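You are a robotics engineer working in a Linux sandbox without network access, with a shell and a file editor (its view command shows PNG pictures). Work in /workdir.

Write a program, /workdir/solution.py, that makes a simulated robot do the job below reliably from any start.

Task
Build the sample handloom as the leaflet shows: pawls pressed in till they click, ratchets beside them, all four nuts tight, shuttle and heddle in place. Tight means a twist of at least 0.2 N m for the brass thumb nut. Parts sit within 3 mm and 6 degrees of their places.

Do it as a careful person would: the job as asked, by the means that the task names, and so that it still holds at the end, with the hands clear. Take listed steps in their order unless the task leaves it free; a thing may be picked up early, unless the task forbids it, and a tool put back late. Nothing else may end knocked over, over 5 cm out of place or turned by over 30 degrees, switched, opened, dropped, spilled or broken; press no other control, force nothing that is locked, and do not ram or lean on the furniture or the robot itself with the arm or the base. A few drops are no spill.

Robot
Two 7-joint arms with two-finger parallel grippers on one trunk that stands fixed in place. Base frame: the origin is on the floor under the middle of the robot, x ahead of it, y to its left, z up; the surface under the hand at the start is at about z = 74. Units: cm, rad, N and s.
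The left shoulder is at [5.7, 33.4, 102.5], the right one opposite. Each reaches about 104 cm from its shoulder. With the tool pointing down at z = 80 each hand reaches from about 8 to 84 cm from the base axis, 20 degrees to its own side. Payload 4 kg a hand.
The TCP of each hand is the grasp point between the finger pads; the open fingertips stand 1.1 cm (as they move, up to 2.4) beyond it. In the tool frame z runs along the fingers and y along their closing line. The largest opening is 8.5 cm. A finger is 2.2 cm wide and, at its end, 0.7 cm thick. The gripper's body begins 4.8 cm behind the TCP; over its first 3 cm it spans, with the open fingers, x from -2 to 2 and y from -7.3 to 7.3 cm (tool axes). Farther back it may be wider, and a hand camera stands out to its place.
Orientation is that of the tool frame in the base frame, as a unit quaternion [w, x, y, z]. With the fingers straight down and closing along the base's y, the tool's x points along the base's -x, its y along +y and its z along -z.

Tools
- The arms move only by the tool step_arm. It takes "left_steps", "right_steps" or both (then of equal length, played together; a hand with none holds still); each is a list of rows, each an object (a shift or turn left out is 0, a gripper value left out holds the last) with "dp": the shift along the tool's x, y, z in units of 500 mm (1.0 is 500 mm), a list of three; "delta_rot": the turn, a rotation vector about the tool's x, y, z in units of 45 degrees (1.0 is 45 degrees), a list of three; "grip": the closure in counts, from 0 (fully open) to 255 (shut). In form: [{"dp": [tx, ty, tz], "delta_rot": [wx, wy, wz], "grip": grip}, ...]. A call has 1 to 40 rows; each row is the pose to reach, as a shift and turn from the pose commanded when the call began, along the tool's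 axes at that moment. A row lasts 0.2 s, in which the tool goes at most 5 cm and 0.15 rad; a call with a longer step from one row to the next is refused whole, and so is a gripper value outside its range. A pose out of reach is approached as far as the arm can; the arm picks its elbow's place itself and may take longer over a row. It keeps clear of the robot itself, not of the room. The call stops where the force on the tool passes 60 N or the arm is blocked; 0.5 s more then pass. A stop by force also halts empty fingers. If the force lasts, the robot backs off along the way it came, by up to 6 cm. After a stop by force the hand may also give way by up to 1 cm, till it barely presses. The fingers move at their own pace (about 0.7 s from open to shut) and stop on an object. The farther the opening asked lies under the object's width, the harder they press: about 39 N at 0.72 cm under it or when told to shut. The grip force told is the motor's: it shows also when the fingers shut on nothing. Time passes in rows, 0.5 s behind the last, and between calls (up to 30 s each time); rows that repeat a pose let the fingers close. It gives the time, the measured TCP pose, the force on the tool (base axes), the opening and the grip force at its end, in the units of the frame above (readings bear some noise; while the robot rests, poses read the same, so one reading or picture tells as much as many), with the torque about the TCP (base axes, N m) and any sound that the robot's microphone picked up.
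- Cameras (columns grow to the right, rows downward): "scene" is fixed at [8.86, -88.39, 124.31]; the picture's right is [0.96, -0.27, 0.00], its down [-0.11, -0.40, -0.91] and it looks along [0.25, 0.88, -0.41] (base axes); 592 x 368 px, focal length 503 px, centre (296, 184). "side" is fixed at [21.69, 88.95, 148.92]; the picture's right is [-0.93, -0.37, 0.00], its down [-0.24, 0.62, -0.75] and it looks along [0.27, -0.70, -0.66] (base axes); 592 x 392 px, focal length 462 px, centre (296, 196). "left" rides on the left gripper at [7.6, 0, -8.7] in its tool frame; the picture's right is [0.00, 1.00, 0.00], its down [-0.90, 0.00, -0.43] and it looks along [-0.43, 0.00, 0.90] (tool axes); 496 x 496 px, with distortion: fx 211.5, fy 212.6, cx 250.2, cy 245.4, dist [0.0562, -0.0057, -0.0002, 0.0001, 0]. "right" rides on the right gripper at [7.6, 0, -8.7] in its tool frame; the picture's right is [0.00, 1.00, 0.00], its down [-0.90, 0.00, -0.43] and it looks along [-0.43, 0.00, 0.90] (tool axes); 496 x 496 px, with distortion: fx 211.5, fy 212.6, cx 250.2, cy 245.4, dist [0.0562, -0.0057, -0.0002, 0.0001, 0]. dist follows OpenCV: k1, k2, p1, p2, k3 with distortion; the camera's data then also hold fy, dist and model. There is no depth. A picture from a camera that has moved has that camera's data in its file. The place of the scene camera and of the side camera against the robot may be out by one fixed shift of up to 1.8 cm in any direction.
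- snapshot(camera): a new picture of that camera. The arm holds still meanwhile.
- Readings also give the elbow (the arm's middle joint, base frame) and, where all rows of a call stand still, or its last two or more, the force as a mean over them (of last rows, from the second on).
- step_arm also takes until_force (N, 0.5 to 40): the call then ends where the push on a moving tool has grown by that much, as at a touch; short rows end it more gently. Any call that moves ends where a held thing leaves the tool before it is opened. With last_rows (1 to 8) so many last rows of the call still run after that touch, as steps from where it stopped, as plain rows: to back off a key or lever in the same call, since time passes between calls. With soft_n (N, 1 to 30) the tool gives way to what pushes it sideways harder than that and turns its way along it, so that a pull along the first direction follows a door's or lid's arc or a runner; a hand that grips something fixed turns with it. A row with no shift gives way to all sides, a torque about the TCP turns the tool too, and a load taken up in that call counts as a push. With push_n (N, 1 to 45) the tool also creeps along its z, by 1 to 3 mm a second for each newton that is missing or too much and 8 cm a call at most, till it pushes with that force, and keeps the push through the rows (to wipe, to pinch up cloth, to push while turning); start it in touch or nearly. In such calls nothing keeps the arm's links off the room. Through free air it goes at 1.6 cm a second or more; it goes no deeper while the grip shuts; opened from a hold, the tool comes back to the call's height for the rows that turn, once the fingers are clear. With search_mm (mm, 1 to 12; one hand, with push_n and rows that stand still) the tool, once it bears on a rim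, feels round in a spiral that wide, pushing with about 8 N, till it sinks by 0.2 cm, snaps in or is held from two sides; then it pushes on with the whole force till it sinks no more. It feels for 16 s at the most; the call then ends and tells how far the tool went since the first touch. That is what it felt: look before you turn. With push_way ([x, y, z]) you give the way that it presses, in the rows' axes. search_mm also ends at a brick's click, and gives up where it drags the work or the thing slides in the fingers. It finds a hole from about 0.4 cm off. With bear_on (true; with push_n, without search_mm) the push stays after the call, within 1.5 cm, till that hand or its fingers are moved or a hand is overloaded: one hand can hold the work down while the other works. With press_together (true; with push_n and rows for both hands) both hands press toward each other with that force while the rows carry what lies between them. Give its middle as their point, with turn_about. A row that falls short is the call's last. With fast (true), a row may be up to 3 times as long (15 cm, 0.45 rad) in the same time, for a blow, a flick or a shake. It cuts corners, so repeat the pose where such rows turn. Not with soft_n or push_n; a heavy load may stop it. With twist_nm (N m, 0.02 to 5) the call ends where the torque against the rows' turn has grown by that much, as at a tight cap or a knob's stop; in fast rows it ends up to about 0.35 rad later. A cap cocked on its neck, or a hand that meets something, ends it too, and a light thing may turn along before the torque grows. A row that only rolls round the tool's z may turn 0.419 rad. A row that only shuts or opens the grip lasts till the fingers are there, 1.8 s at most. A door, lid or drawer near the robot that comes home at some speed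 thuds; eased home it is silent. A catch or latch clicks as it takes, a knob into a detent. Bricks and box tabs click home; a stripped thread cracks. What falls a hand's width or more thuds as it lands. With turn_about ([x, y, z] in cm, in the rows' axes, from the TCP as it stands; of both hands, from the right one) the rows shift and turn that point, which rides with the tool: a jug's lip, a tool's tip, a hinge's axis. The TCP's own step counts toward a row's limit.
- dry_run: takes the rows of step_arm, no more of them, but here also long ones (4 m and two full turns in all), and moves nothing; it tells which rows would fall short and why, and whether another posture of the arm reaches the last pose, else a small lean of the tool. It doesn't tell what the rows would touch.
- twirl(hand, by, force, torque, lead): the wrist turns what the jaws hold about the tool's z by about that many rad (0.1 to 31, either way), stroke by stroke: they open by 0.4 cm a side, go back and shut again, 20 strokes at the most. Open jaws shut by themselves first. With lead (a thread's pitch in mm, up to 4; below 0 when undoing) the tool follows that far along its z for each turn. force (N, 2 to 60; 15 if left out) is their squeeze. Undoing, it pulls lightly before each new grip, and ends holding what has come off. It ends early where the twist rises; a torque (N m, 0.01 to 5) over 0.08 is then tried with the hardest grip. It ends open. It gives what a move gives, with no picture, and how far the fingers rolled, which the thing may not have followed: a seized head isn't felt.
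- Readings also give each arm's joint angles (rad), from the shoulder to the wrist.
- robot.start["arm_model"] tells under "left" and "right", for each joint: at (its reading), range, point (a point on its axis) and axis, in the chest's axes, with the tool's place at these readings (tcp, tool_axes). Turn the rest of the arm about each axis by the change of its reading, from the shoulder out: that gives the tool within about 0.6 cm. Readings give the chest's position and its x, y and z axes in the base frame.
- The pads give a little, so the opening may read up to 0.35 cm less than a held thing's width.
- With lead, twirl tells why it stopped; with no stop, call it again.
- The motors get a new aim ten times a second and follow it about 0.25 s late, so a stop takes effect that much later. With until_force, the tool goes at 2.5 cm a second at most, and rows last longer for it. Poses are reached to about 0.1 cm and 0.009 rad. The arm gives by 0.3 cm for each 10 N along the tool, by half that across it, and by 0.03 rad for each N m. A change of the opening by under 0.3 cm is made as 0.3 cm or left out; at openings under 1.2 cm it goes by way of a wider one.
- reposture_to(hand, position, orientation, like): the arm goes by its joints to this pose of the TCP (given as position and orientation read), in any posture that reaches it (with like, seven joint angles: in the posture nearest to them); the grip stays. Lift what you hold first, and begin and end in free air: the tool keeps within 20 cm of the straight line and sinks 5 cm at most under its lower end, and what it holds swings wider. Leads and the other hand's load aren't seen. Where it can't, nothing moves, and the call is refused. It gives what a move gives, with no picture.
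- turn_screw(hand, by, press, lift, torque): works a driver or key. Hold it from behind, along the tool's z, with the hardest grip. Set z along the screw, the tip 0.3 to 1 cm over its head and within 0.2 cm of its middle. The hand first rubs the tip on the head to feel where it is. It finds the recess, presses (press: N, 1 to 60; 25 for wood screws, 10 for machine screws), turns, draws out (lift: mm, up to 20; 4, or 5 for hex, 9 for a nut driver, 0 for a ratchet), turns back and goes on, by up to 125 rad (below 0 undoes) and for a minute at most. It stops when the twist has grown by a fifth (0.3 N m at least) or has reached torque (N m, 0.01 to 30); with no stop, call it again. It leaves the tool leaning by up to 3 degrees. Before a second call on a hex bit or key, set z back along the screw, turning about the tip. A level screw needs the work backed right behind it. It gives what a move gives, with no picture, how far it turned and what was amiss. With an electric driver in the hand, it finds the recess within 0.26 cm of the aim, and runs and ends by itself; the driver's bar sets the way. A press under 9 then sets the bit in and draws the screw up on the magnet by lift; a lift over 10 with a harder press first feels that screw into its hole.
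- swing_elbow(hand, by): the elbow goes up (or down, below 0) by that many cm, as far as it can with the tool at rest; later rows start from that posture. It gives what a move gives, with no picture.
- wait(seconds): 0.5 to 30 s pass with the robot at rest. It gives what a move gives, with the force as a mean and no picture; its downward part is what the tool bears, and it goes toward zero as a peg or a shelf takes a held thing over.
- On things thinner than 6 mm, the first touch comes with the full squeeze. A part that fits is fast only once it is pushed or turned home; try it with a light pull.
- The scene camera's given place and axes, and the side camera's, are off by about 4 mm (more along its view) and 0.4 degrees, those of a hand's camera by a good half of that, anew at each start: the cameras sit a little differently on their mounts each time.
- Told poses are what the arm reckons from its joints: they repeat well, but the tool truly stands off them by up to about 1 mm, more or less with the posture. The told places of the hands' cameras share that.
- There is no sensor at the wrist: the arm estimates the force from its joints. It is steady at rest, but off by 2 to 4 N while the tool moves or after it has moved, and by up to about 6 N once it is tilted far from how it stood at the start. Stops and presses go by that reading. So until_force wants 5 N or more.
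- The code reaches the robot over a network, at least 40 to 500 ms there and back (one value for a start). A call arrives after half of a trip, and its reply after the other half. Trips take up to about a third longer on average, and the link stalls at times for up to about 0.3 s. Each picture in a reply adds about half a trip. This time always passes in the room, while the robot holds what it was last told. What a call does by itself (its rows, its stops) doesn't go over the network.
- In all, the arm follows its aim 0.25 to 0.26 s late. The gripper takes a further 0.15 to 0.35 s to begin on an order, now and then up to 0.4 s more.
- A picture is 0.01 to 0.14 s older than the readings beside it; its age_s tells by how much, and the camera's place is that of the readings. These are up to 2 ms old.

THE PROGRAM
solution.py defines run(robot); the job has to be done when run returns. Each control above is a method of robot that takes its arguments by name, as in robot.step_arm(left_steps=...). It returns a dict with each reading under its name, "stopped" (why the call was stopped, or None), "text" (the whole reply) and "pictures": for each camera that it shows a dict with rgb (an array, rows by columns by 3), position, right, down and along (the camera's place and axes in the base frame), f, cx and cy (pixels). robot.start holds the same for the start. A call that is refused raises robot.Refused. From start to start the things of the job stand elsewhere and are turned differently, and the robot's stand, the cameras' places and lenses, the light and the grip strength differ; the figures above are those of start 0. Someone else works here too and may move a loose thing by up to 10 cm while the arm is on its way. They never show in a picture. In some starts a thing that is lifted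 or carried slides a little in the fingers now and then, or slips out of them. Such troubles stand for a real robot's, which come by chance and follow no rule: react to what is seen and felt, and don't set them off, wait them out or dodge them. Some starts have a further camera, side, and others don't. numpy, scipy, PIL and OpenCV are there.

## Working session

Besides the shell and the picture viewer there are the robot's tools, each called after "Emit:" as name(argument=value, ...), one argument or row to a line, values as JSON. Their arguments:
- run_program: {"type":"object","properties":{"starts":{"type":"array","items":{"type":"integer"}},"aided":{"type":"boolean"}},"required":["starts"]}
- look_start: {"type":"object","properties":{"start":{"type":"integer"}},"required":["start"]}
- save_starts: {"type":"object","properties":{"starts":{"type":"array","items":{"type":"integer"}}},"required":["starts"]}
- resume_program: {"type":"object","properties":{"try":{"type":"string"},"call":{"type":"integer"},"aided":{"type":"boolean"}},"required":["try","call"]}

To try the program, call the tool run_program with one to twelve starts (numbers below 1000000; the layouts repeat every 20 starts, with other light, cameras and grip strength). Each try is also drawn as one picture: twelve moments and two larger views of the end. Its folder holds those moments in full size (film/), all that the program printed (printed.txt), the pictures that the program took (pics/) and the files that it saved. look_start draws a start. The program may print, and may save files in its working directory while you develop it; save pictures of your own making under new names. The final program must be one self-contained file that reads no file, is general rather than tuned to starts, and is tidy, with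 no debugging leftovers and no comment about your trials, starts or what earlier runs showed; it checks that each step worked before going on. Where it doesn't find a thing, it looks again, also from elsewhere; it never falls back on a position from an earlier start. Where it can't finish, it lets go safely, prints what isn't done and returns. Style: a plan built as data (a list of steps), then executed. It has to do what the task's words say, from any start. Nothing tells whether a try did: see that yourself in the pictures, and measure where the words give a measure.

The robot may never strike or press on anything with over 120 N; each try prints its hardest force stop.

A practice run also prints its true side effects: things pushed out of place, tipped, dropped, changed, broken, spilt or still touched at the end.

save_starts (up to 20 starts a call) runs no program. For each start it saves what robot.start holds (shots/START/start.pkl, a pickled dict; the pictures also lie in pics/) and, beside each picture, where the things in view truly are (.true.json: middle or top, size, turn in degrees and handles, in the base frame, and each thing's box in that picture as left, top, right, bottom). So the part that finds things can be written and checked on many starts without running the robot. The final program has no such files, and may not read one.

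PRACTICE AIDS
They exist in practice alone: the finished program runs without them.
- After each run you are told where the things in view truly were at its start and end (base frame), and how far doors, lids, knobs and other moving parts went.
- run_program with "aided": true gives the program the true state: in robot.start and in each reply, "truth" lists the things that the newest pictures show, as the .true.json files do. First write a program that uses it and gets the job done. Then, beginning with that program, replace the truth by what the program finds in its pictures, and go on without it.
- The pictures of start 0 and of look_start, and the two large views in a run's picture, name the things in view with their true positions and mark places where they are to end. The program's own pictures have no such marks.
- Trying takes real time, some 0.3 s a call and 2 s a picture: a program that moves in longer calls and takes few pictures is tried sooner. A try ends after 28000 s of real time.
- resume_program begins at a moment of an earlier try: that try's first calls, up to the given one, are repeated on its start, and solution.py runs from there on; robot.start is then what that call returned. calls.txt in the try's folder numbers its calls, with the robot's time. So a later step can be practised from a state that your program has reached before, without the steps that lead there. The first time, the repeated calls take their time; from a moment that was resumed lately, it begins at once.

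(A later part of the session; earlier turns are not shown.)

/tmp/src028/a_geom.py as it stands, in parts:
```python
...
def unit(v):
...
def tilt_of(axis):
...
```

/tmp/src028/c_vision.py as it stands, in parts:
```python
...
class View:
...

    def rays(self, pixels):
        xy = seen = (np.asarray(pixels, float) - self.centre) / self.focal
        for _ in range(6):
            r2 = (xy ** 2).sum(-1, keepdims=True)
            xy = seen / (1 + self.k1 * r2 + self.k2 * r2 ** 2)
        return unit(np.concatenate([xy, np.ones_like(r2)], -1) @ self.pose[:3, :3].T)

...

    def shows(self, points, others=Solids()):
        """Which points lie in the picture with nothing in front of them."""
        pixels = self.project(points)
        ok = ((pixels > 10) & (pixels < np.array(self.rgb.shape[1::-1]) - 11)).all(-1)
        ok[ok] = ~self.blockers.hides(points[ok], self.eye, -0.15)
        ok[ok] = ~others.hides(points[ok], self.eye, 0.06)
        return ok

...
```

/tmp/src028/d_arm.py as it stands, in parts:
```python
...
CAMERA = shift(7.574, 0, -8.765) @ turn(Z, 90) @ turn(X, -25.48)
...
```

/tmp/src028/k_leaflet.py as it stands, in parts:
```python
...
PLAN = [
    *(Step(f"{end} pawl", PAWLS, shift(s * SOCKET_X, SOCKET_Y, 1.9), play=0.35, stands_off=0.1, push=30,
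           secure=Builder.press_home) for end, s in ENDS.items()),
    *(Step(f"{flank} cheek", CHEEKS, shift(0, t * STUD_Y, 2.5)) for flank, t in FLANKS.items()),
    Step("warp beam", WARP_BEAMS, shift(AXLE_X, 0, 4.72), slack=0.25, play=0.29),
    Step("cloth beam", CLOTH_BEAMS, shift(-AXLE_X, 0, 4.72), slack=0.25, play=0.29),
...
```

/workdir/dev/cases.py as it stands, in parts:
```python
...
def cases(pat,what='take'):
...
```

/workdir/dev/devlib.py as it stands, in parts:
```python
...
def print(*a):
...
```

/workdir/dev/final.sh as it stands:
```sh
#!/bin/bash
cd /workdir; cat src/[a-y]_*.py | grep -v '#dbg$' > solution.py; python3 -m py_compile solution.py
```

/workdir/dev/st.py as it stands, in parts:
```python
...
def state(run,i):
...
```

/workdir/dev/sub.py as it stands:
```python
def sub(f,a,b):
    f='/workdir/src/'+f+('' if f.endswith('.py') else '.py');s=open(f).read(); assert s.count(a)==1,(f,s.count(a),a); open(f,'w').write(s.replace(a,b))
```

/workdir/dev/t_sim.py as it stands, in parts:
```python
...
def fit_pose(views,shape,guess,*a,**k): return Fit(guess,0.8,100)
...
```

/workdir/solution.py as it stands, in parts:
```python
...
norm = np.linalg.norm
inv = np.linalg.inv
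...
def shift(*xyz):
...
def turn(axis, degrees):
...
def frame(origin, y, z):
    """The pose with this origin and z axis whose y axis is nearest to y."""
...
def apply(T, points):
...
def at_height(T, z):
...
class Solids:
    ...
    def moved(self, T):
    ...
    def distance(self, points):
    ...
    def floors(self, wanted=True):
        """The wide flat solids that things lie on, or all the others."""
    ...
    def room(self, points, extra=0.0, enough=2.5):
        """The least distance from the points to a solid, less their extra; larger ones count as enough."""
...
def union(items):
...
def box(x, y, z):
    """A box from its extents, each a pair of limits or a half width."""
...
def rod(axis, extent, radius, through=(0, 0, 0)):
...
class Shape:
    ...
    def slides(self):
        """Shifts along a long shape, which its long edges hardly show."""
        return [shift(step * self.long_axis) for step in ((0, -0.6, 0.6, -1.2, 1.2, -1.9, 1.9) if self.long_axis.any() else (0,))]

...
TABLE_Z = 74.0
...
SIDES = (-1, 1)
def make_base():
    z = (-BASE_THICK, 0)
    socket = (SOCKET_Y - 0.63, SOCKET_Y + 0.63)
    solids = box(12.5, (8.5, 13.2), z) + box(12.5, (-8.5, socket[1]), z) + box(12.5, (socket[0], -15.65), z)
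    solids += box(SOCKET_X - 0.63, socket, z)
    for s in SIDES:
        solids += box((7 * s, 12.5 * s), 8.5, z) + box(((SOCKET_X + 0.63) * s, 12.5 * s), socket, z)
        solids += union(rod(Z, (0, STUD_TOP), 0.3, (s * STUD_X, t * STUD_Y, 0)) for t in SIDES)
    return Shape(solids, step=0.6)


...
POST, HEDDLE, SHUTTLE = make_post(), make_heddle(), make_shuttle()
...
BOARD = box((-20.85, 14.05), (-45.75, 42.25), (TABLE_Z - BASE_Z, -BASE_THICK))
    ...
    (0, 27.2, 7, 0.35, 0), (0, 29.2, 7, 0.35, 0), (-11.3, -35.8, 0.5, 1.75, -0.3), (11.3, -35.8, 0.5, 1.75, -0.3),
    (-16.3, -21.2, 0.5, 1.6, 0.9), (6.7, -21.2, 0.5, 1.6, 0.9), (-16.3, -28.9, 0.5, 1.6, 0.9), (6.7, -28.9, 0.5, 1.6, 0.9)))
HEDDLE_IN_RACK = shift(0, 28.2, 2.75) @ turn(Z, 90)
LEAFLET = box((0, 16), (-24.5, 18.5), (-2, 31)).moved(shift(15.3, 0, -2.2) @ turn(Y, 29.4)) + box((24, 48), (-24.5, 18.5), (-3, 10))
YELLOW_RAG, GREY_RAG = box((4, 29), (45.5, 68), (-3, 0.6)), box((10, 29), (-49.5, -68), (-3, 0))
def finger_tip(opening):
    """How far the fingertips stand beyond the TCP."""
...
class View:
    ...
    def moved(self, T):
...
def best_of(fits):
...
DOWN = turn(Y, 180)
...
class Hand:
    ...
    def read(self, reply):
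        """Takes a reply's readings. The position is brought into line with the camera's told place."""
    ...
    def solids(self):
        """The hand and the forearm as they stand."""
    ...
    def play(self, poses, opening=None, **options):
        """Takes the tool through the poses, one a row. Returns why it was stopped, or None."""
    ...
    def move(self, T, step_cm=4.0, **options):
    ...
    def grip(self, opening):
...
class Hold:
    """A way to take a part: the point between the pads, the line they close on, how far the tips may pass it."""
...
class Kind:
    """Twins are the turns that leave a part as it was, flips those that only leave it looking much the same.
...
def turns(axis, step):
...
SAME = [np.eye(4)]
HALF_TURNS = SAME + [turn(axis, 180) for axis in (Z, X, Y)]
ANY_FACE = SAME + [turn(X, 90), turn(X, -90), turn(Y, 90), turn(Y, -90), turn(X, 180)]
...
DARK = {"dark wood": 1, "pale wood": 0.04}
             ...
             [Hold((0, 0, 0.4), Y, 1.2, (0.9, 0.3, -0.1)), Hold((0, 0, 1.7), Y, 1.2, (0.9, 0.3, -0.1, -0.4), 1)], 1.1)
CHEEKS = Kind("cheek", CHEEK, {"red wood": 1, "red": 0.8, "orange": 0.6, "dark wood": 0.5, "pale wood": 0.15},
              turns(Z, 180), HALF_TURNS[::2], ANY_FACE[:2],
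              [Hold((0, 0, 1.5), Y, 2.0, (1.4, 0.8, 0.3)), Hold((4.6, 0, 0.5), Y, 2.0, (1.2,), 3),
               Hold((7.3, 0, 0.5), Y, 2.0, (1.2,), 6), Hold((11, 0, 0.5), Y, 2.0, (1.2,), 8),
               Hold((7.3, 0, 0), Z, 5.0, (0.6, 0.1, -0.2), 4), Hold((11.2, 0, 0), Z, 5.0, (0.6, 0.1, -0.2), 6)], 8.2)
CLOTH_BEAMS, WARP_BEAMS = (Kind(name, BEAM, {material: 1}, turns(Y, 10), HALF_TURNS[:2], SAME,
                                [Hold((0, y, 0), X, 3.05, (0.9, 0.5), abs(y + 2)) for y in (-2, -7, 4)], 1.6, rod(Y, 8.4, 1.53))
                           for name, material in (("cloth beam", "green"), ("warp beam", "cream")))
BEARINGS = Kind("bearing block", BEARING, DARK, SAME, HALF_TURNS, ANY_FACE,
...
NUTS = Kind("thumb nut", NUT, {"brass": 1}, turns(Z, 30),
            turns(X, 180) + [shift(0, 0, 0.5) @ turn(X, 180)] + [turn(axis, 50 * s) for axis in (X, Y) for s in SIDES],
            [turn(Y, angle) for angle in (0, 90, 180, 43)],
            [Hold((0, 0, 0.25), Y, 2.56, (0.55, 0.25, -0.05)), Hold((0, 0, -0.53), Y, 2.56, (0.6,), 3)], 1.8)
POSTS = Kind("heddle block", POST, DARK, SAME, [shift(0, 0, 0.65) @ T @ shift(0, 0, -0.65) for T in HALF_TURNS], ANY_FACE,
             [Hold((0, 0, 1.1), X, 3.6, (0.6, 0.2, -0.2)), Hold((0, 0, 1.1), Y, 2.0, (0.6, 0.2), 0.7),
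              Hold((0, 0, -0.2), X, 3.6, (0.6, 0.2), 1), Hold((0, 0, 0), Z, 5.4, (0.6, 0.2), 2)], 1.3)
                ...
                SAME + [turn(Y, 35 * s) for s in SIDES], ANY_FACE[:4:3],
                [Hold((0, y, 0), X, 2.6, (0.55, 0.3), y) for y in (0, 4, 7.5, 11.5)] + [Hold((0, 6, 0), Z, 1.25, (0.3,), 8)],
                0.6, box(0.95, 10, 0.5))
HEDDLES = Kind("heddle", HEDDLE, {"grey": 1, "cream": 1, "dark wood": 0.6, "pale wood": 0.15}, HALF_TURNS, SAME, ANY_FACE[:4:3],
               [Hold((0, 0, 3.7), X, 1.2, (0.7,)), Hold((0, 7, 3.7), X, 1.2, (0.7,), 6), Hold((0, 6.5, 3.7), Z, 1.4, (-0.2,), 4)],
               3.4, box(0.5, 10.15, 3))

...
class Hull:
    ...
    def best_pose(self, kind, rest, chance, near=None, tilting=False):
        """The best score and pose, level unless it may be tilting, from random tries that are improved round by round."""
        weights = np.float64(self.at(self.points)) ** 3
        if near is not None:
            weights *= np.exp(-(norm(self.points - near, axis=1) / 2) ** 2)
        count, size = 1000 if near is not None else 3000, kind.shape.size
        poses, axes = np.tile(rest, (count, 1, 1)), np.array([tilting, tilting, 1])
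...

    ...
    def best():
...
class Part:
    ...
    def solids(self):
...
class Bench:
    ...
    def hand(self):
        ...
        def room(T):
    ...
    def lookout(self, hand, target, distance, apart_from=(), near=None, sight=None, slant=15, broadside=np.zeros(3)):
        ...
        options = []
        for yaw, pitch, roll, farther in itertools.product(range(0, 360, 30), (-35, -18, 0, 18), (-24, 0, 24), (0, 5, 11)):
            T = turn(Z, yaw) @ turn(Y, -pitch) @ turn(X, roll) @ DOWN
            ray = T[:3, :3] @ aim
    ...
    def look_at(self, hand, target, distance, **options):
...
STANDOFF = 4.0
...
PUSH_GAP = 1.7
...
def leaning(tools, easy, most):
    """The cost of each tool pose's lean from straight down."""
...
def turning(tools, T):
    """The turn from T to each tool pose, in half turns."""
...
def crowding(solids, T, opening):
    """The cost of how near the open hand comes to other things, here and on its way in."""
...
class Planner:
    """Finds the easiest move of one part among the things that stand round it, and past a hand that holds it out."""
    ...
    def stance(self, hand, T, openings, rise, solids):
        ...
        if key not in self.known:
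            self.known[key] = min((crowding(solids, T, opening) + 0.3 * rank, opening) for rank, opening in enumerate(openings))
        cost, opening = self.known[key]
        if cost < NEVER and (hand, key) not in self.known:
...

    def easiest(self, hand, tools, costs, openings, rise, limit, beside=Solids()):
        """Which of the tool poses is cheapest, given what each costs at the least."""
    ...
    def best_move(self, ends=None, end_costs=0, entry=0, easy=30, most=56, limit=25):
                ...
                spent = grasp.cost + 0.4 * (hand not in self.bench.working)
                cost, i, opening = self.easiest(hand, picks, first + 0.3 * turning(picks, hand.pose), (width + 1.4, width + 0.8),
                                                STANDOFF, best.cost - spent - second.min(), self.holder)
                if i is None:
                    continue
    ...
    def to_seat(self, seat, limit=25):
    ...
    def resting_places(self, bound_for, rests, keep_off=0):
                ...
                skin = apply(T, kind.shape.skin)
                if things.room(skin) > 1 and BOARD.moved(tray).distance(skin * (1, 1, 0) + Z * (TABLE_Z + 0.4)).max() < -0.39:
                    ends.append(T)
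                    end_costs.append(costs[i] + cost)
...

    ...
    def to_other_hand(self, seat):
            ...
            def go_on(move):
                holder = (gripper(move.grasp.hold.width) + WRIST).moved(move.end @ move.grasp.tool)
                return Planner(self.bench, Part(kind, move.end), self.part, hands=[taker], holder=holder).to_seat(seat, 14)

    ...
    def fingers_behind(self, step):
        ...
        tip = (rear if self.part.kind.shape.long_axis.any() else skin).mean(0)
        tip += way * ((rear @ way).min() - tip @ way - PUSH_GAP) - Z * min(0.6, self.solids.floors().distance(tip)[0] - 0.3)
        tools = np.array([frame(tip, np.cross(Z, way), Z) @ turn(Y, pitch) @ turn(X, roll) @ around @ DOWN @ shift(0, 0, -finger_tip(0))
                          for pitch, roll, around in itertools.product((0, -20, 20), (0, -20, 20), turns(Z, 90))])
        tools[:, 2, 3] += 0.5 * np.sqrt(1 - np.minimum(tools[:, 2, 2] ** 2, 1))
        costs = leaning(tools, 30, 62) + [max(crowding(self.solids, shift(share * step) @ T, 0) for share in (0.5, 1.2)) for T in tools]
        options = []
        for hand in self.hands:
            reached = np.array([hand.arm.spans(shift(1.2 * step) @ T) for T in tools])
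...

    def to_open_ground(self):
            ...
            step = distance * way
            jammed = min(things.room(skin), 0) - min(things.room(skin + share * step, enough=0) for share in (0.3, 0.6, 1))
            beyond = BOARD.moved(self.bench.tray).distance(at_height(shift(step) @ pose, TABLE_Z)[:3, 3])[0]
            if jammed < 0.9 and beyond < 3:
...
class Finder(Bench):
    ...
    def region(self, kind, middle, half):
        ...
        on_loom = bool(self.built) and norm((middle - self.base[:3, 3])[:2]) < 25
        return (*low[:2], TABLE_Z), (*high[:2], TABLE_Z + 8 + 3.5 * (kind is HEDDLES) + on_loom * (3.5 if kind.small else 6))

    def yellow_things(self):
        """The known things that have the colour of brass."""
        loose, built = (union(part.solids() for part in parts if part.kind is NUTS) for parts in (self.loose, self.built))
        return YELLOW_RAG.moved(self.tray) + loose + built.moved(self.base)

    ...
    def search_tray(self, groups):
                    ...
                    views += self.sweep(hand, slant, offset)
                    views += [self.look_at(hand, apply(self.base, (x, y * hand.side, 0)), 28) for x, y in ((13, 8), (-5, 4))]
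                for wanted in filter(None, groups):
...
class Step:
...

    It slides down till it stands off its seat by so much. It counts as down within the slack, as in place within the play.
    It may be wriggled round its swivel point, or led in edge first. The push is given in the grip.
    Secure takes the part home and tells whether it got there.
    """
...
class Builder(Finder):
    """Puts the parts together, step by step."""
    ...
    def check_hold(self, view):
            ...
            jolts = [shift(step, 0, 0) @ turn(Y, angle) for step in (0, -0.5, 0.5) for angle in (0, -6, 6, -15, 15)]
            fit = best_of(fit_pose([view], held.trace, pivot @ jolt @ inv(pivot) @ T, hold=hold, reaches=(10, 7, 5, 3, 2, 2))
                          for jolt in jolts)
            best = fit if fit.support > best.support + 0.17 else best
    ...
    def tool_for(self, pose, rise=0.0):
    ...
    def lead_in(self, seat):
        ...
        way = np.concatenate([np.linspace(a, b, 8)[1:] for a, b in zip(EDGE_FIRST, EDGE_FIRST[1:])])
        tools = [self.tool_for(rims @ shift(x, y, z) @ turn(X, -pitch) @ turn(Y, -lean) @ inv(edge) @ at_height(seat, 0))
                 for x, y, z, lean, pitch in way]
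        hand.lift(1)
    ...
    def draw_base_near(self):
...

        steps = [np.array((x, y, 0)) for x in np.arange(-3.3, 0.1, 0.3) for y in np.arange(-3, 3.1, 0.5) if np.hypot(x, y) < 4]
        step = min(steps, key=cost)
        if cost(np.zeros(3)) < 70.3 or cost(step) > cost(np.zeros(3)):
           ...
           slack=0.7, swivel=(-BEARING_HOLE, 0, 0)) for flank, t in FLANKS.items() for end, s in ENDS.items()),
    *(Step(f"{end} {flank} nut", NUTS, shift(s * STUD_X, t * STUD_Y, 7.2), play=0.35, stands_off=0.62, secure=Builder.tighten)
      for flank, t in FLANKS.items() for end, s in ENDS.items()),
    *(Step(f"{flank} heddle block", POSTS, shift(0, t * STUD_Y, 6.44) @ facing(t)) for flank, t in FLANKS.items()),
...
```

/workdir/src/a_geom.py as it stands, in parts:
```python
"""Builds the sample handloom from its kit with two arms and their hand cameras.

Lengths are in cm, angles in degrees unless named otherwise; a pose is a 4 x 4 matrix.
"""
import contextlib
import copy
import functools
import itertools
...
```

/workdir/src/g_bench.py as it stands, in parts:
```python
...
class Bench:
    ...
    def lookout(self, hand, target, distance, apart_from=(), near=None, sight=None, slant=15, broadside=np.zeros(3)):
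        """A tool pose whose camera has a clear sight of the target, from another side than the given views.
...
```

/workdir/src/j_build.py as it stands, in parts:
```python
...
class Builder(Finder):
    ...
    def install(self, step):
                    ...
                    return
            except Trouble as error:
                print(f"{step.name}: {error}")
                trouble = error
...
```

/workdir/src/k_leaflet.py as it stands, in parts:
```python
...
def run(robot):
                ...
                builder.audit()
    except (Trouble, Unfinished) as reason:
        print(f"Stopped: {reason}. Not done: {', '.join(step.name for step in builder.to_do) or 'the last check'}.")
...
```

```bash
cd /workdir; sed -i 's/+RAGS+/+YELLOW_RAG+GREY_RAG+/' dev/t_hunt.py dev/t_top.py; cat > /tmp/e.py <<'E'
exec(open('/workdir/dev/sub.py').read())
sub('a_geom','''        return [shift(step * self.long_axis) for step in ((0, -0.6, 0.6, -1.2, 1.2, -1.9, 1.9) if self.long_axis.any() else (0,))]''',
'''        steps = (0, -0.6, 0.6, -1.2, 1.2, -1.9, 1.9) if self.long_axis.any() else (0,)
        return [shift(step * self.long_axis) for step in steps]''')
sub('b_kit','''    for s in SIDES:
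        for x0, x1, top in ((1.25, 2.35, 2.5), (2.35, 5.27, 1.9), (5.27, 9.36, 2.5), (9.36, 10.64, 1.6), (10.64, 12.2, 2.5)):
''','''    sections = (1.25, 2.35, 2.5), (2.35, 5.27, 1.9), (5.27, 9.36, 2.5), (9.36, 10.64, 1.6), (10.64, 12.2, 2.5)
    for s in SIDES:
        for x0, x1, top in sections:
''')
sub('b_kit','''    (-16.3, -21.2, 0.5, 1.6, 0.9), (6.7, -21.2, 0.5, 1.6, 0.9), (-16.3, -28.9, 0.5, 1.6, 0.9), (6.7, -28.9, 0.5, 1.6, 0.9)))''',
'''    *((x, y, 0.5, 1.6, 0.9) for y in (-21.2, -28.9) for x in (-16.3, 6.7))))''')
sub('b_kit','''LEAFLET = box((0, 16), (-24.5, 18.5), (-2, 31)).moved(shift(15.3, 0, -2.2) @ turn(Y, 29.4)) + box((24, 48), (-24.5, 18.5), (-3, 10))''',
'''LEAFLET = (box((0, 16), (-24.5, 18.5), (-2, 31)).moved(shift(15.3, 0, -2.2) @ turn(Y, 29.4))
           + box((24, 48), (-24.5, 18.5), (-3, 10)))''')
sub('e_kinds','''for y in (-2, -7, 4)], 1.6, rod(Y, 8.4, 1.53))''','''for y in (-2, -7, 4)],
                                1.6, rod(Y, 8.4, 1.53))''')
sub('e_kinds','''POSTS = Kind("heddle block", POST, DARK, SAME, [shift(0, 0, 0.65) @ T @ shift(0, 0, -0.65) for T in HALF_TURNS], ANY_FACE,''',
'''POSTS = Kind("heddle block", POST, DARK, SAME,
             [shift(0, 0, 0.65) @ T @ shift(0, 0, -0.65) for T in HALF_TURNS], ANY_FACE,''')
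sub('e_kinds','''for y in (0, 4, 7.5, 11.5)] + [Hold((0, 6, 0), Z, 1.25, (0.3,), 8)],
                0.6, box''','''for y in (0, 4, 7.5, 11.5)]
                + [Hold((0, 6, 0), Z, 1.25, (0.3,), 8)], 0.6, box''')
sub('e_kinds','''"pale wood": 0.15}, HALF_TURNS, SAME, ANY_FACE[:4:3],
               [Hold((0, 0, 3.7), X, 1.2, (0.7,)), Hold((0, 7, 3.7), X, 1.2, (0.7,), 6), Hold((0, 6.5, 3.7), Z, 1.4, (-0.2,), 4)],
               3.4, box''','''"pale wood": 0.15},
               HALF_TURNS, SAME, ANY_FACE[:4:3],
               [Hold((0, 0, 3.7), X, 1.2, (0.7,)), Hold((0, 7, 3.7), X, 1.2, (0.7,), 6),
                Hold((0, 6.5, 3.7), Z, 1.4, (-0.2,), 4)], 3.4, box''')
sub('f_find','''"""The best score and pose, level unless it may be tilting, from random tries that are improved round by round."""''',
'''"""The best score and pose, level unless it may be tilting, from random tries improved round by round."""''')
sub('g_bench','''        for yaw, pitch, roll, farther in itertools.product(range(0, 360, 30), (-35, -18, 0, 18), (-24, 0, 24), (0, 5, 11)):
''','''        stances = itertools.product(range(0, 360, 30), (-35, -18, 0, 18), (-24, 0, 24), (0, 5, 11))
        for yaw, pitch, roll, farther in stances:
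''')
sub('h_plan','''            self.known[key] = min((crowding(solids, T, opening) + 0.3 * rank, opening) for rank, opening in enumerate(openings))''',
'''            self.known[key] = min((crowding(solids, T, opening) + 0.3 * rank, opening)
                                  for rank, opening in enumerate(openings))''')
sub('h_plan','''                cost, i, opening = self.easiest(hand, picks, first + 0.3 * turning(picks, hand.pose), (width + 1.4, width + 0.8),
                                                STANDOFF, best.cost - spent - second.min(), self.holder)''',
'''                cost, i, opening = self.easiest(hand, picks, first + 0.3 * turning(picks, hand.pose),
                                                (width + 1.4, width + 0.8), STANDOFF,
                                                best.cost - spent - second.min(), self.holder)''')
sub('h_plan','''                if things.room(skin) > 1 and BOARD.moved(tray).distance(skin * (1, 1, 0) + Z * (TABLE_Z + 0.4)).max() < -0.39:
''','''                on_board = BOARD.moved(tray).distance(skin * (1, 1, 0) + Z * (TABLE_Z + 0.4)).max() < -0.39
                if on_board and things.room(skin) > 1:
''')
sub('h_plan','''                return Planner(self.bench, Part(kind, move.end), self.part, hands=[taker], holder=holder).to_seat(seat, 14)''',
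'''                then = Planner(self.bench, Part(kind, move.end), self.part, hands=[taker], holder=holder)
                return then.to_seat(seat, 14)''')
sub('h_plan','''        tip += way * ((rear @ way).min() - tip @ way - PUSH_GAP) - Z * min(0.6, self.solids.floors().distance(tip)[0] - 0.3)
        tools = np.array([frame(tip, np.cross(Z, way), Z) @ turn(Y, pitch) @ turn(X, roll) @ around @ DOWN @ shift(0, 0, -finger_tip(0))
                          for pitch, roll, around in itertools.product((0, -20, 20), (0, -20, 20), turns(Z, 90))])
''','''        lower = min(0.6, self.solids.floors().distance(tip)[0] - 0.3)
        at_tip = frame(tip + way * ((rear @ way).min() - tip @ way - PUSH_GAP) - Z * lower, np.cross(Z, way), Z)
        tools = np.array([at_tip @ turn(Y, pitch) @ turn(X, roll) @ around @ DOWN @ shift(0, 0, -finger_tip(0))
                          for pitch, roll, around in itertools.product((0, -20, 20), (0, -20, 20), turns(Z, 90))])
''')
sub('h_plan','''        costs = leaning(tools, 30, 62) + [max(crowding(self.solids, shift(share * step) @ T, 0) for share in (0.5, 1.2)) for T in tools]
''','''        costs = leaning(tools, 30, 62)
        costs += [max(crowding(self.solids, shift(share * step) @ T, 0) for share in (0.5, 1.2)) for T in tools]
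''')
sub('h_plan','''            jammed = min(things.room(skin), 0) - min(things.room(skin + share * step, enough=0) for share in (0.3, 0.6, 1))
''','''            tightest = min(things.room(skin + share * step, enough=0) for share in (0.3, 0.6, 1))
            jammed = min(things.room(skin), 0) - tightest
''')
sub('i_look','''        return (*low[:2], TABLE_Z), (*high[:2], TABLE_Z + 8 + 3.5 * (kind is HEDDLES) + on_loom * (3.5 if kind.small else 6))''',
'''        height = 8 + 3.5 * (kind is HEDDLES) + on_loom * (3.5 if kind.small else 6)
        return (*low[:2], TABLE_Z), (*high[:2], TABLE_Z + height)''')
sub('i_look','''        loose, built = (union(part.solids() for part in parts if part.kind is NUTS) for parts in (self.loose, self.built))''',
'''        loose, built = (union(part.solids() for part in parts if part.kind is NUTS)
                        for parts in (self.loose, self.built))''')
sub('i_look','''                    views += [self.look_at(hand, apply(self.base, (x, y * hand.side, 0)), 28) for x, y in ((13, 8), (-5, 4))]''',
'''                    spots = apply(self.base, [(13, 8 * hand.side, 0), (-5, 4 * hand.side, 0)])
                    views += [self.look_at(hand, spot, 28) for spot in spots]''')
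sub('j_build','''    It slides down till it stands off its seat by so much. It counts as down within the slack, as in place within the play.
    It may be wriggled round its swivel point, or led in edge first. The push is given in the grip.
    Secure takes the part home and tells whether it got there.''','''    It slides down till it stands off its seat by so much. It counts as down within the slack, and as in place
    within the play. It may be wriggled round its swivel point, or led in edge first. The push is given in the grip.
    Secure takes the part home and tells whether it got there.''')
sub('j_build','''            fit = best_of(fit_pose([view], held.trace, pivot @ jolt @ inv(pivot) @ T, hold=hold, reaches=(10, 7, 5, 3, 2, 2))
                          for jolt in jolts)''','''            fit = best_of(fit_pose([view], held.trace, pivot @ jolt @ inv(pivot) @ T, hold=hold,
                                   reaches=(10, 7, 5, 3, 2, 2)) for jolt in jolts)''')
sub('j_build','''        tools = [self.tool_for(rims @ shift(x, y, z) @ turn(X, -pitch) @ turn(Y, -lean) @ inv(edge) @ at_height(seat, 0))
''','''        from_edge = inv(edge) @ at_height(seat, 0)
        tools = [self.tool_for(rims @ shift(x, y, z) @ turn(X, -pitch) @ turn(Y, -lean) @ from_edge)
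''')
sub('j_build','''        steps = [np.array((x, y, 0)) for x in np.arange(-3.3, 0.1, 0.3) for y in np.arange(-3, 3.1, 0.5) if np.hypot(x, y) < 4]
        step = min(steps, key=cost)''','''        steps = [np.array((x, y, 0)) for x in np.arange(-3.3, 0.1, 0.3) for y in np.arange(-3, 3.1, 0.5)]
        step = min((step for step in steps if norm(step) < 4), key=cost)''')
sub('k_leaflet','''play=0.35, stands_off=0.62, secure=Builder.tighten)
      for flank''','''play=0.35, stands_off=0.62,
           secure=Builder.tighten) for flank''')
E
python3 /tmp/e.py; dev/final.sh; awk 'length>120{print NR": "length": "$0}' solution.py
python3 - <<'E'
import ast,re
s=open('/workdir/solution.py').read();t=ast.parse(s)
names=set()
for n in ast.walk(t):
    if isinstance(n,(ast.FunctionDef,ast.ClassDef)): names.add(n.name)
    if isinstance(n,ast.Name) and isinstance(n.ctx,ast.Store): names.add(n.id)
    if isinstance(n,ast.Attribute) and isinstance(n.ctx,ast.Store): names.add(n.attr)
    if isinstance(n,ast.arg): names.add(n.arg)
for x in sorted(names):
    if len(re.findall(r'\b'+x+r'\b',s))<2: print('once:',x)
# unused locals / args
for f in ast.walk(t):
    if isinstance(f,ast.FunctionDef):
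        st={n.id for n in ast.walk(f) if isinstance(n,ast.Name) and isinstance(n.ctx,ast.Store)}|{a.arg for a in f.args.args}
        ld={n.id for n in ast.walk(f) if isinstance(n,ast.Name) and isinstance(n.ctx,ast.Load)}
        u=st-ld-{'_'}
        if u: print(f.name,u)
E
grep -n "DBG\|DEBUG\|resource\|time\.\|brief\|ypr" solution.py; cat dev/t_sim.py | head -60
```

```text
once: __add__
once: __getitem__
once: __len__
once: __post_init__
once: on_plane
once: run
604:    """A part has left the fingers before its time."""
1188:    """What is known to stand on the table, and the two hands that work over it, one at a time."""
exec(open('/workdir/dev/dbg.py').read());exec(open('/workdir/dev/gt.py').read());exec(open('/workdir/dev/fake.py').read())
def brief(r): return ''
KN={'bearing':BEARINGS,'post':POSTS,'cheek':CHEEKS,'nut':NUTS,'pawl':PAWLS,'heddle':HEDDLES,'shuttle':SHUTTLES,'cloth':CLOTH_BEAMS,'warp':WARP_BEAMS,'green':CLOTH_BEAMS,'cream':WARP_BEAMS}
def fit_pose(views,shape,guess,*a,**k): return Fit(guess,0.8,100)
def rate_pose(views,shape,T,*a): return Fit(T,0.8,100)
def settle(kind,views,g,*a): return Fit(g[0],0.8,100)
def fit_mount(v,s,T,*a): return T
def traced(v,s,*a): return s
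def believable(*a): return True
def clearest(v,*a): return v
class S2(Sim):
    def gripped(s,n,w):
        s.h[n]['w']=w if w>0 or not s.want else s.want
    want=0
    def step_arm(s,**k):
        r=Sim.step_arm(s,**k)
        if 'push_n' in k: r['text']='heard: snap'
        return r
    def twirl(s,hand,**k):
        s.t+=160;r=s.reply();r['text']='rose to the torque';r['fingers rolled']=38;return r
def _lower(s,goal,*a): s.hand.move(s.tool_for(goal),0.3);return True
Builder.lower=_lower
_mv=Hand.move
def mv(s,T,step_cm=4.0,**o): return _mv(s,shift(0,0,1)@T if o.get('until_force')==7 and step_cm==0.15 else T,step_cm,**o)
Hand.move=mv
FLAT='-flat' in sys.argv;sys.argv=[a for a in sys.argv if a!='-flat']
if FLAT: PLAN[:]=[s for s in PLAN if not s.kind.small or s.kind is POSTS]
_inst=Builder.install
def inst(s,step):
    if FLAT and step.kind in (CHEEKS,HEDDLES):
        p=min((p for p in s.loose if p.kind is step.kind),key=lambda p:p.pose[1,3]);sol=s.solids(p).floors(False)
        for _ in range(3000):
            T=shift(p.pose[0,3]+rng.normal(0,3),p.pose[1,3]+rng.normal(0,5),74.8+(1 if p.kind is CHEEKS else 0.6))@turn(Z,rng.normal(0,15)+90*(p.kind is HEDDLES)+180*rng.integers(2))@p.kind.rests[1]
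            if sol.room(apply(T,p.kind.shape.skin))>0.05: p.pose=T;p.handled=True;log.append('<flat %s>'%ypr(T)[[0,1,3]].round());break
    return _inst(s,step)
Builder.install=inst
V='-v' in sys.argv
for k in [int(a) for a in sys.argv[1:] if a!='-v'] or range(20):
    t0=time.process_time();R=S2(k);G=gt(k)
    C=np.mean([T[:3,3] for n,_,T,_ in G if n=='pawl'],0)+(17,9.8,0);B=shift(C[0],C[1],BASE_Z)
    P=[]
    for n,sh,T,tl in G:
        if any(m==n and norm(T[:3,3]-U[:3,3])<0.5 for m,U in P): continue
        if n=='post' and tl>60: T=T@turn(X,90)
        P.append((n,T))
    nuts=[T for n,T in P if n=='nut'];rng=np.random.default_rng(k)
    while sum(n=='nut' for n,_ in P)<4:
        T=shift(C[0]+rng.uniform(-18,10),C[1]+rng.uniform(-43,-38),75.6)
        if all(norm(T[:3,3]-U[:3,3])>3.5 for n,U in P): P.append(('nut',T))
    def hunt(wanted,views,region,solids):
        if wanted[0] is BASES: return [(BASES,Fit(B,0.8,100))]
        return [(KN[n],Fit(T,0.8,100)) for n,T in P if KN[n] in wanted][:len(wanted)]
    log=[]
    def DBG(*a):
        if a[0]=='move':
            log.append('%s:%s%s%.1f'%(''.join(w[0] for w in a[1].split()),a[2][0].upper(),'' if a[3] else '*',a[4]))
            if V: print(a)
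        if a[0]=='shift base': log.append('shift%s %.1f'%(a[1][:2].round(1),a[2]));R.want=5.5
    _take=Builder.__dict__.get('_take',Builder.close_on);Builder._take=_take
    def take(s,part,move,views): R.want=move.grasp.hold.width;return _take(s,part,move,views)
```

```bash
cd /workdir; grep -n "\.rays(\|on_plane" src/* dev/*.py | cut -c1-120; cat > /tmp/e.py <<'E'
exec(open('/workdir/dev/sub.py').read())
s=open('/workdir/src/c_vision.py').read()
a=s.index('    def rays(self');b=s.index('    def shows(self')
open('/workdir/dev/rays.txt','w').write(s[a:b])
open('/workdir/src/c_vision.py','w').write(s[:a]+s[b:])
sub('j_build','''            except Trouble as error:
                print(f"{step.name}: {error}")''','''            except (Trouble, ValueError) as error:
                print(f"{step.name}: {error}")''')
sub('k_leaflet','except (Trouble, Unfinished) as reason:','except (Trouble, Unfinished, ValueError) as reason:')
sub('a_geom','''"""Builds the sample handloom from its kit with two arms and their hand cameras.

''','''"""Builds the sample handloom from its kit with two arms and their hand cameras.

The parts are found by their colours and measured by fitting their edges to the pictures. PLAN, at the end, lists
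the leaflet's steps. For each step a part is measured afresh, taken, put into its seat by feel, secured and checked;
after a slip or a miss the work goes on from what the cameras then show.

''')
E
python3 /tmp/e.py; sed -i 's/def hunt(wanted,views,region,solids):/def hunt(wanted,views,region,solids,alike=None):/' dev/t_sim.py; dev/final.sh; time OMP_NUM_THREADS=1 python3 -W ignore dev/t_sim.py 0 4 8 14 17 | cut -c1-400
cat > /tmp/t.py <<'E'
exec(open('/workdir/dev/cases.py').read())
# can the extra search spots be looked at in all layouts?
for d in sorted(_g.glob('/workdir/runs/02[78]_*')):
    R=d.split('/')[-1]
    for i in (1,13,17):
        if not os.path.exists(d+'/state%02d.pkl'%i): continue
        b=state(R,i);o=[]
        for h in b.hands:
            for p in apply(b.base,[(13,8*h.side,0),(-5,4*h.side,0)]):
                try:
                    T=b.lookout(h,p,28);o.append('%.0f'%tilt_of(unit(apply(T,CAMERA[:3,3])-p)))
                except Trouble: o.append('NO')
        print(R,i,b.base[:2,3].round(),o,end='; ')
    print()
E
OMP_NUM_THREADS=1 python3 -W ignore /tmp/t.py | sed 's/02._start//g; s/[][,'"'"']//g'
```

```text
src/c_vision.py:45:    def on_plane(self, pixels, z):
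src/c_vision.py:46:        rays = self.rays(pixels)
0 [44.5  7.3] t1588 cpu31 {'rep': 0, 'pic': 179, 'short': 0} bp:R0.1 fp:R0.1 lc:R0.4 rc:L1.9 wb:L0.6 cb:L0.6 blbb:L2.0 flbb:L2.7 brbb:L3.1 frbb:L*10.6 frbb:L1.2 bln:R0.4 fln:R0.1 brn:R0.6 frn:R2.8 lhb:L2.2 rhb:L*16.9 rhb:R8.7 s:R0.6 h:L0.6 []
4 [44.5 -2.7] t1551 cpu30 {'rep': 1, 'pic': 174, 'short': 0} bp:L0.1 fp:R0.5 lc:R0.2 rc:R1.9 wb:R0.6 cb:R0.6 blbb:L2.5 flbb:L3.2 brbb:L5.8 frbb:L*0.6 frbb:L5.9 bln:R0.0 fln:R0.0 brn:R0.1 frn:R0.6 lhb:L0.7 rhb:L0.6 s:R0.6 h:L0.6 []
8 [64.5 -2.7] t1662 cpu24 {'rep': 0, 'pic': 173, 'short': 0} bp:R0.1 fp:R0.1 lc:L0.1 rc:L3.7 wb:R1.3 cb:R0.6 blbb:L0.8 flbb:L0.8 brbb:R3.2 frbb:L2.2 bln:R*3.7 bln:L0.8 fln:R0.0 brn:R0.3 frn:R0.1 lhb:L0.1 rhb:L3.6 s:R0.6 h:L1.9 []
14 [49.5  2.3] t1505 cpu13 {'rep': 1, 'pic': 169, 'short': 0} bp:L0.1 fp:L0.1 lc:L0.2 rc:L3.2 wb:L0.6 cb:L0.8 blbb:L1.2 flbb:L0.5 brbb:L2.4 frbb:L3.8 bln:R0.4 fln:R0.0 brn:R0.1 frn:R0.1 lhb:L0.2 rhb:L0.2 s:R0.6 h:L0.6 []
17 [59.5  2.3] t1639 cpu27 {'rep': 0, 'pic': 179, 'short': 0} bp:R0.1 fp:R0.1 lc:L0.2 rc:L1.9 wb:L1.3 cb:R0.6 blbb:L0.2 flbb:L0.1 brbb:L*4.5 brbb:R1.6 frbb:L3.0 bln:R*2.9 bln:L0.0 fln:R0.0 brn:R0.1 frn:R0.4 lhb:L0.1 rhb:L0.7 s:R0.6 h:L0.6 []
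162 1 62.  6. 16 19 16 19; 162 13 62.  6. 16 19 30 19; 162 17 61.  6. 16 23 16 19; 
163 1 50.  2. 19 19 19 19; 163 13 50.  2. 19 19 19 19; 163 17 50.  2. 19 23 19 19; 
164 1 45. -3. 19 19 19 19; 164 13 45. -2. 19 19 16 19; 164 17 45. -2. 19 19 19 19; 
167 1 44.  2. 19 19 19 19; 167 13 45.  2. 19 19 19 19; 167 17 45.  2. 19 19 19 16; 
168 1 64. -3. 16 19 16 19; 168 13 64. -3. 16 19 30 19; 168 17 64. -3. 16 23 16 19; 
169 1 50.  7. 19 19 19 19; 169 13 50.  8. 19 19 19 19; 169 17 50.  8. 19 23 19 19; 
170 1 63.  2. 16 19 16 19; 170 13 63.  3. 16 19 30 19; 170 17 63.  3. 16 23 16 19; 
172 1 60.  2. 16 19 16 19; 172 13 59.  2. 16 19 16 19; 172 17 59.  2. 16 23 16 19; 
173 1 49.  7. 19 19 19 19; 173 13 49.  8. 19 19 19 19; 173 17 49.  8. 19 23 19 19; 
175 1 62. 15. 16 19 16 19; 175 13 62. 16. 16 19 16 19; 175 17 62. 15. 16 23 16 19; 
180 1 45.  7. 19 19 19 19; 180 13 45.  7. 19 19 1 19; 180 17 45.  7. 19 19 19 19; 
181 1 45. -3. 19 19 19 19; 181 13 45. -3. 19 19 19 19; 181 17 45. -3. 19 19 19 19; 
182 1 62.  6. 16 19 16 19; 182 13 62.  6. 16 19 30 19; 182 17 62.  6. 16 23 16 19; 
183 1 49.  2. 19 19 19 19; 183 13 50.  2. 19 19 19 19; 183 17 50.  2. 19 23 19 19; 
184 1 44. -3. 19 19 19 19; 184 13 44. -3. 19 19 19 19; 
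185 1 64.  2. 16 19 16 19; 185 13 64.  2. 16 19 30 19; 185 17 64.  2. 16 23 16 19; 
186 1 50.  2. 19 19 19 19; 186 13 50.  3. 19 19 19 19; 
187 1 44.  2. 19 19 19 19; 187 13 44.  2. 19 19 19 19; 187 17 44.  2. 19 19 19 19; 
188 1 63. -2. 16 19 16 19; 
190 1 64.  2. 16 19 16 19; 190 13 64.  2. 16 19 16 19; 190 17 64.  2. 16 23 16 19; 
193 1 49.  7. 19 19 19 19; 193 13 50.  8. 19 19 19 19; 193 17 50.  8. 19 23 19 19; 
real	2m6.729s
user	2m5.022s
sys	0m1.147s
```

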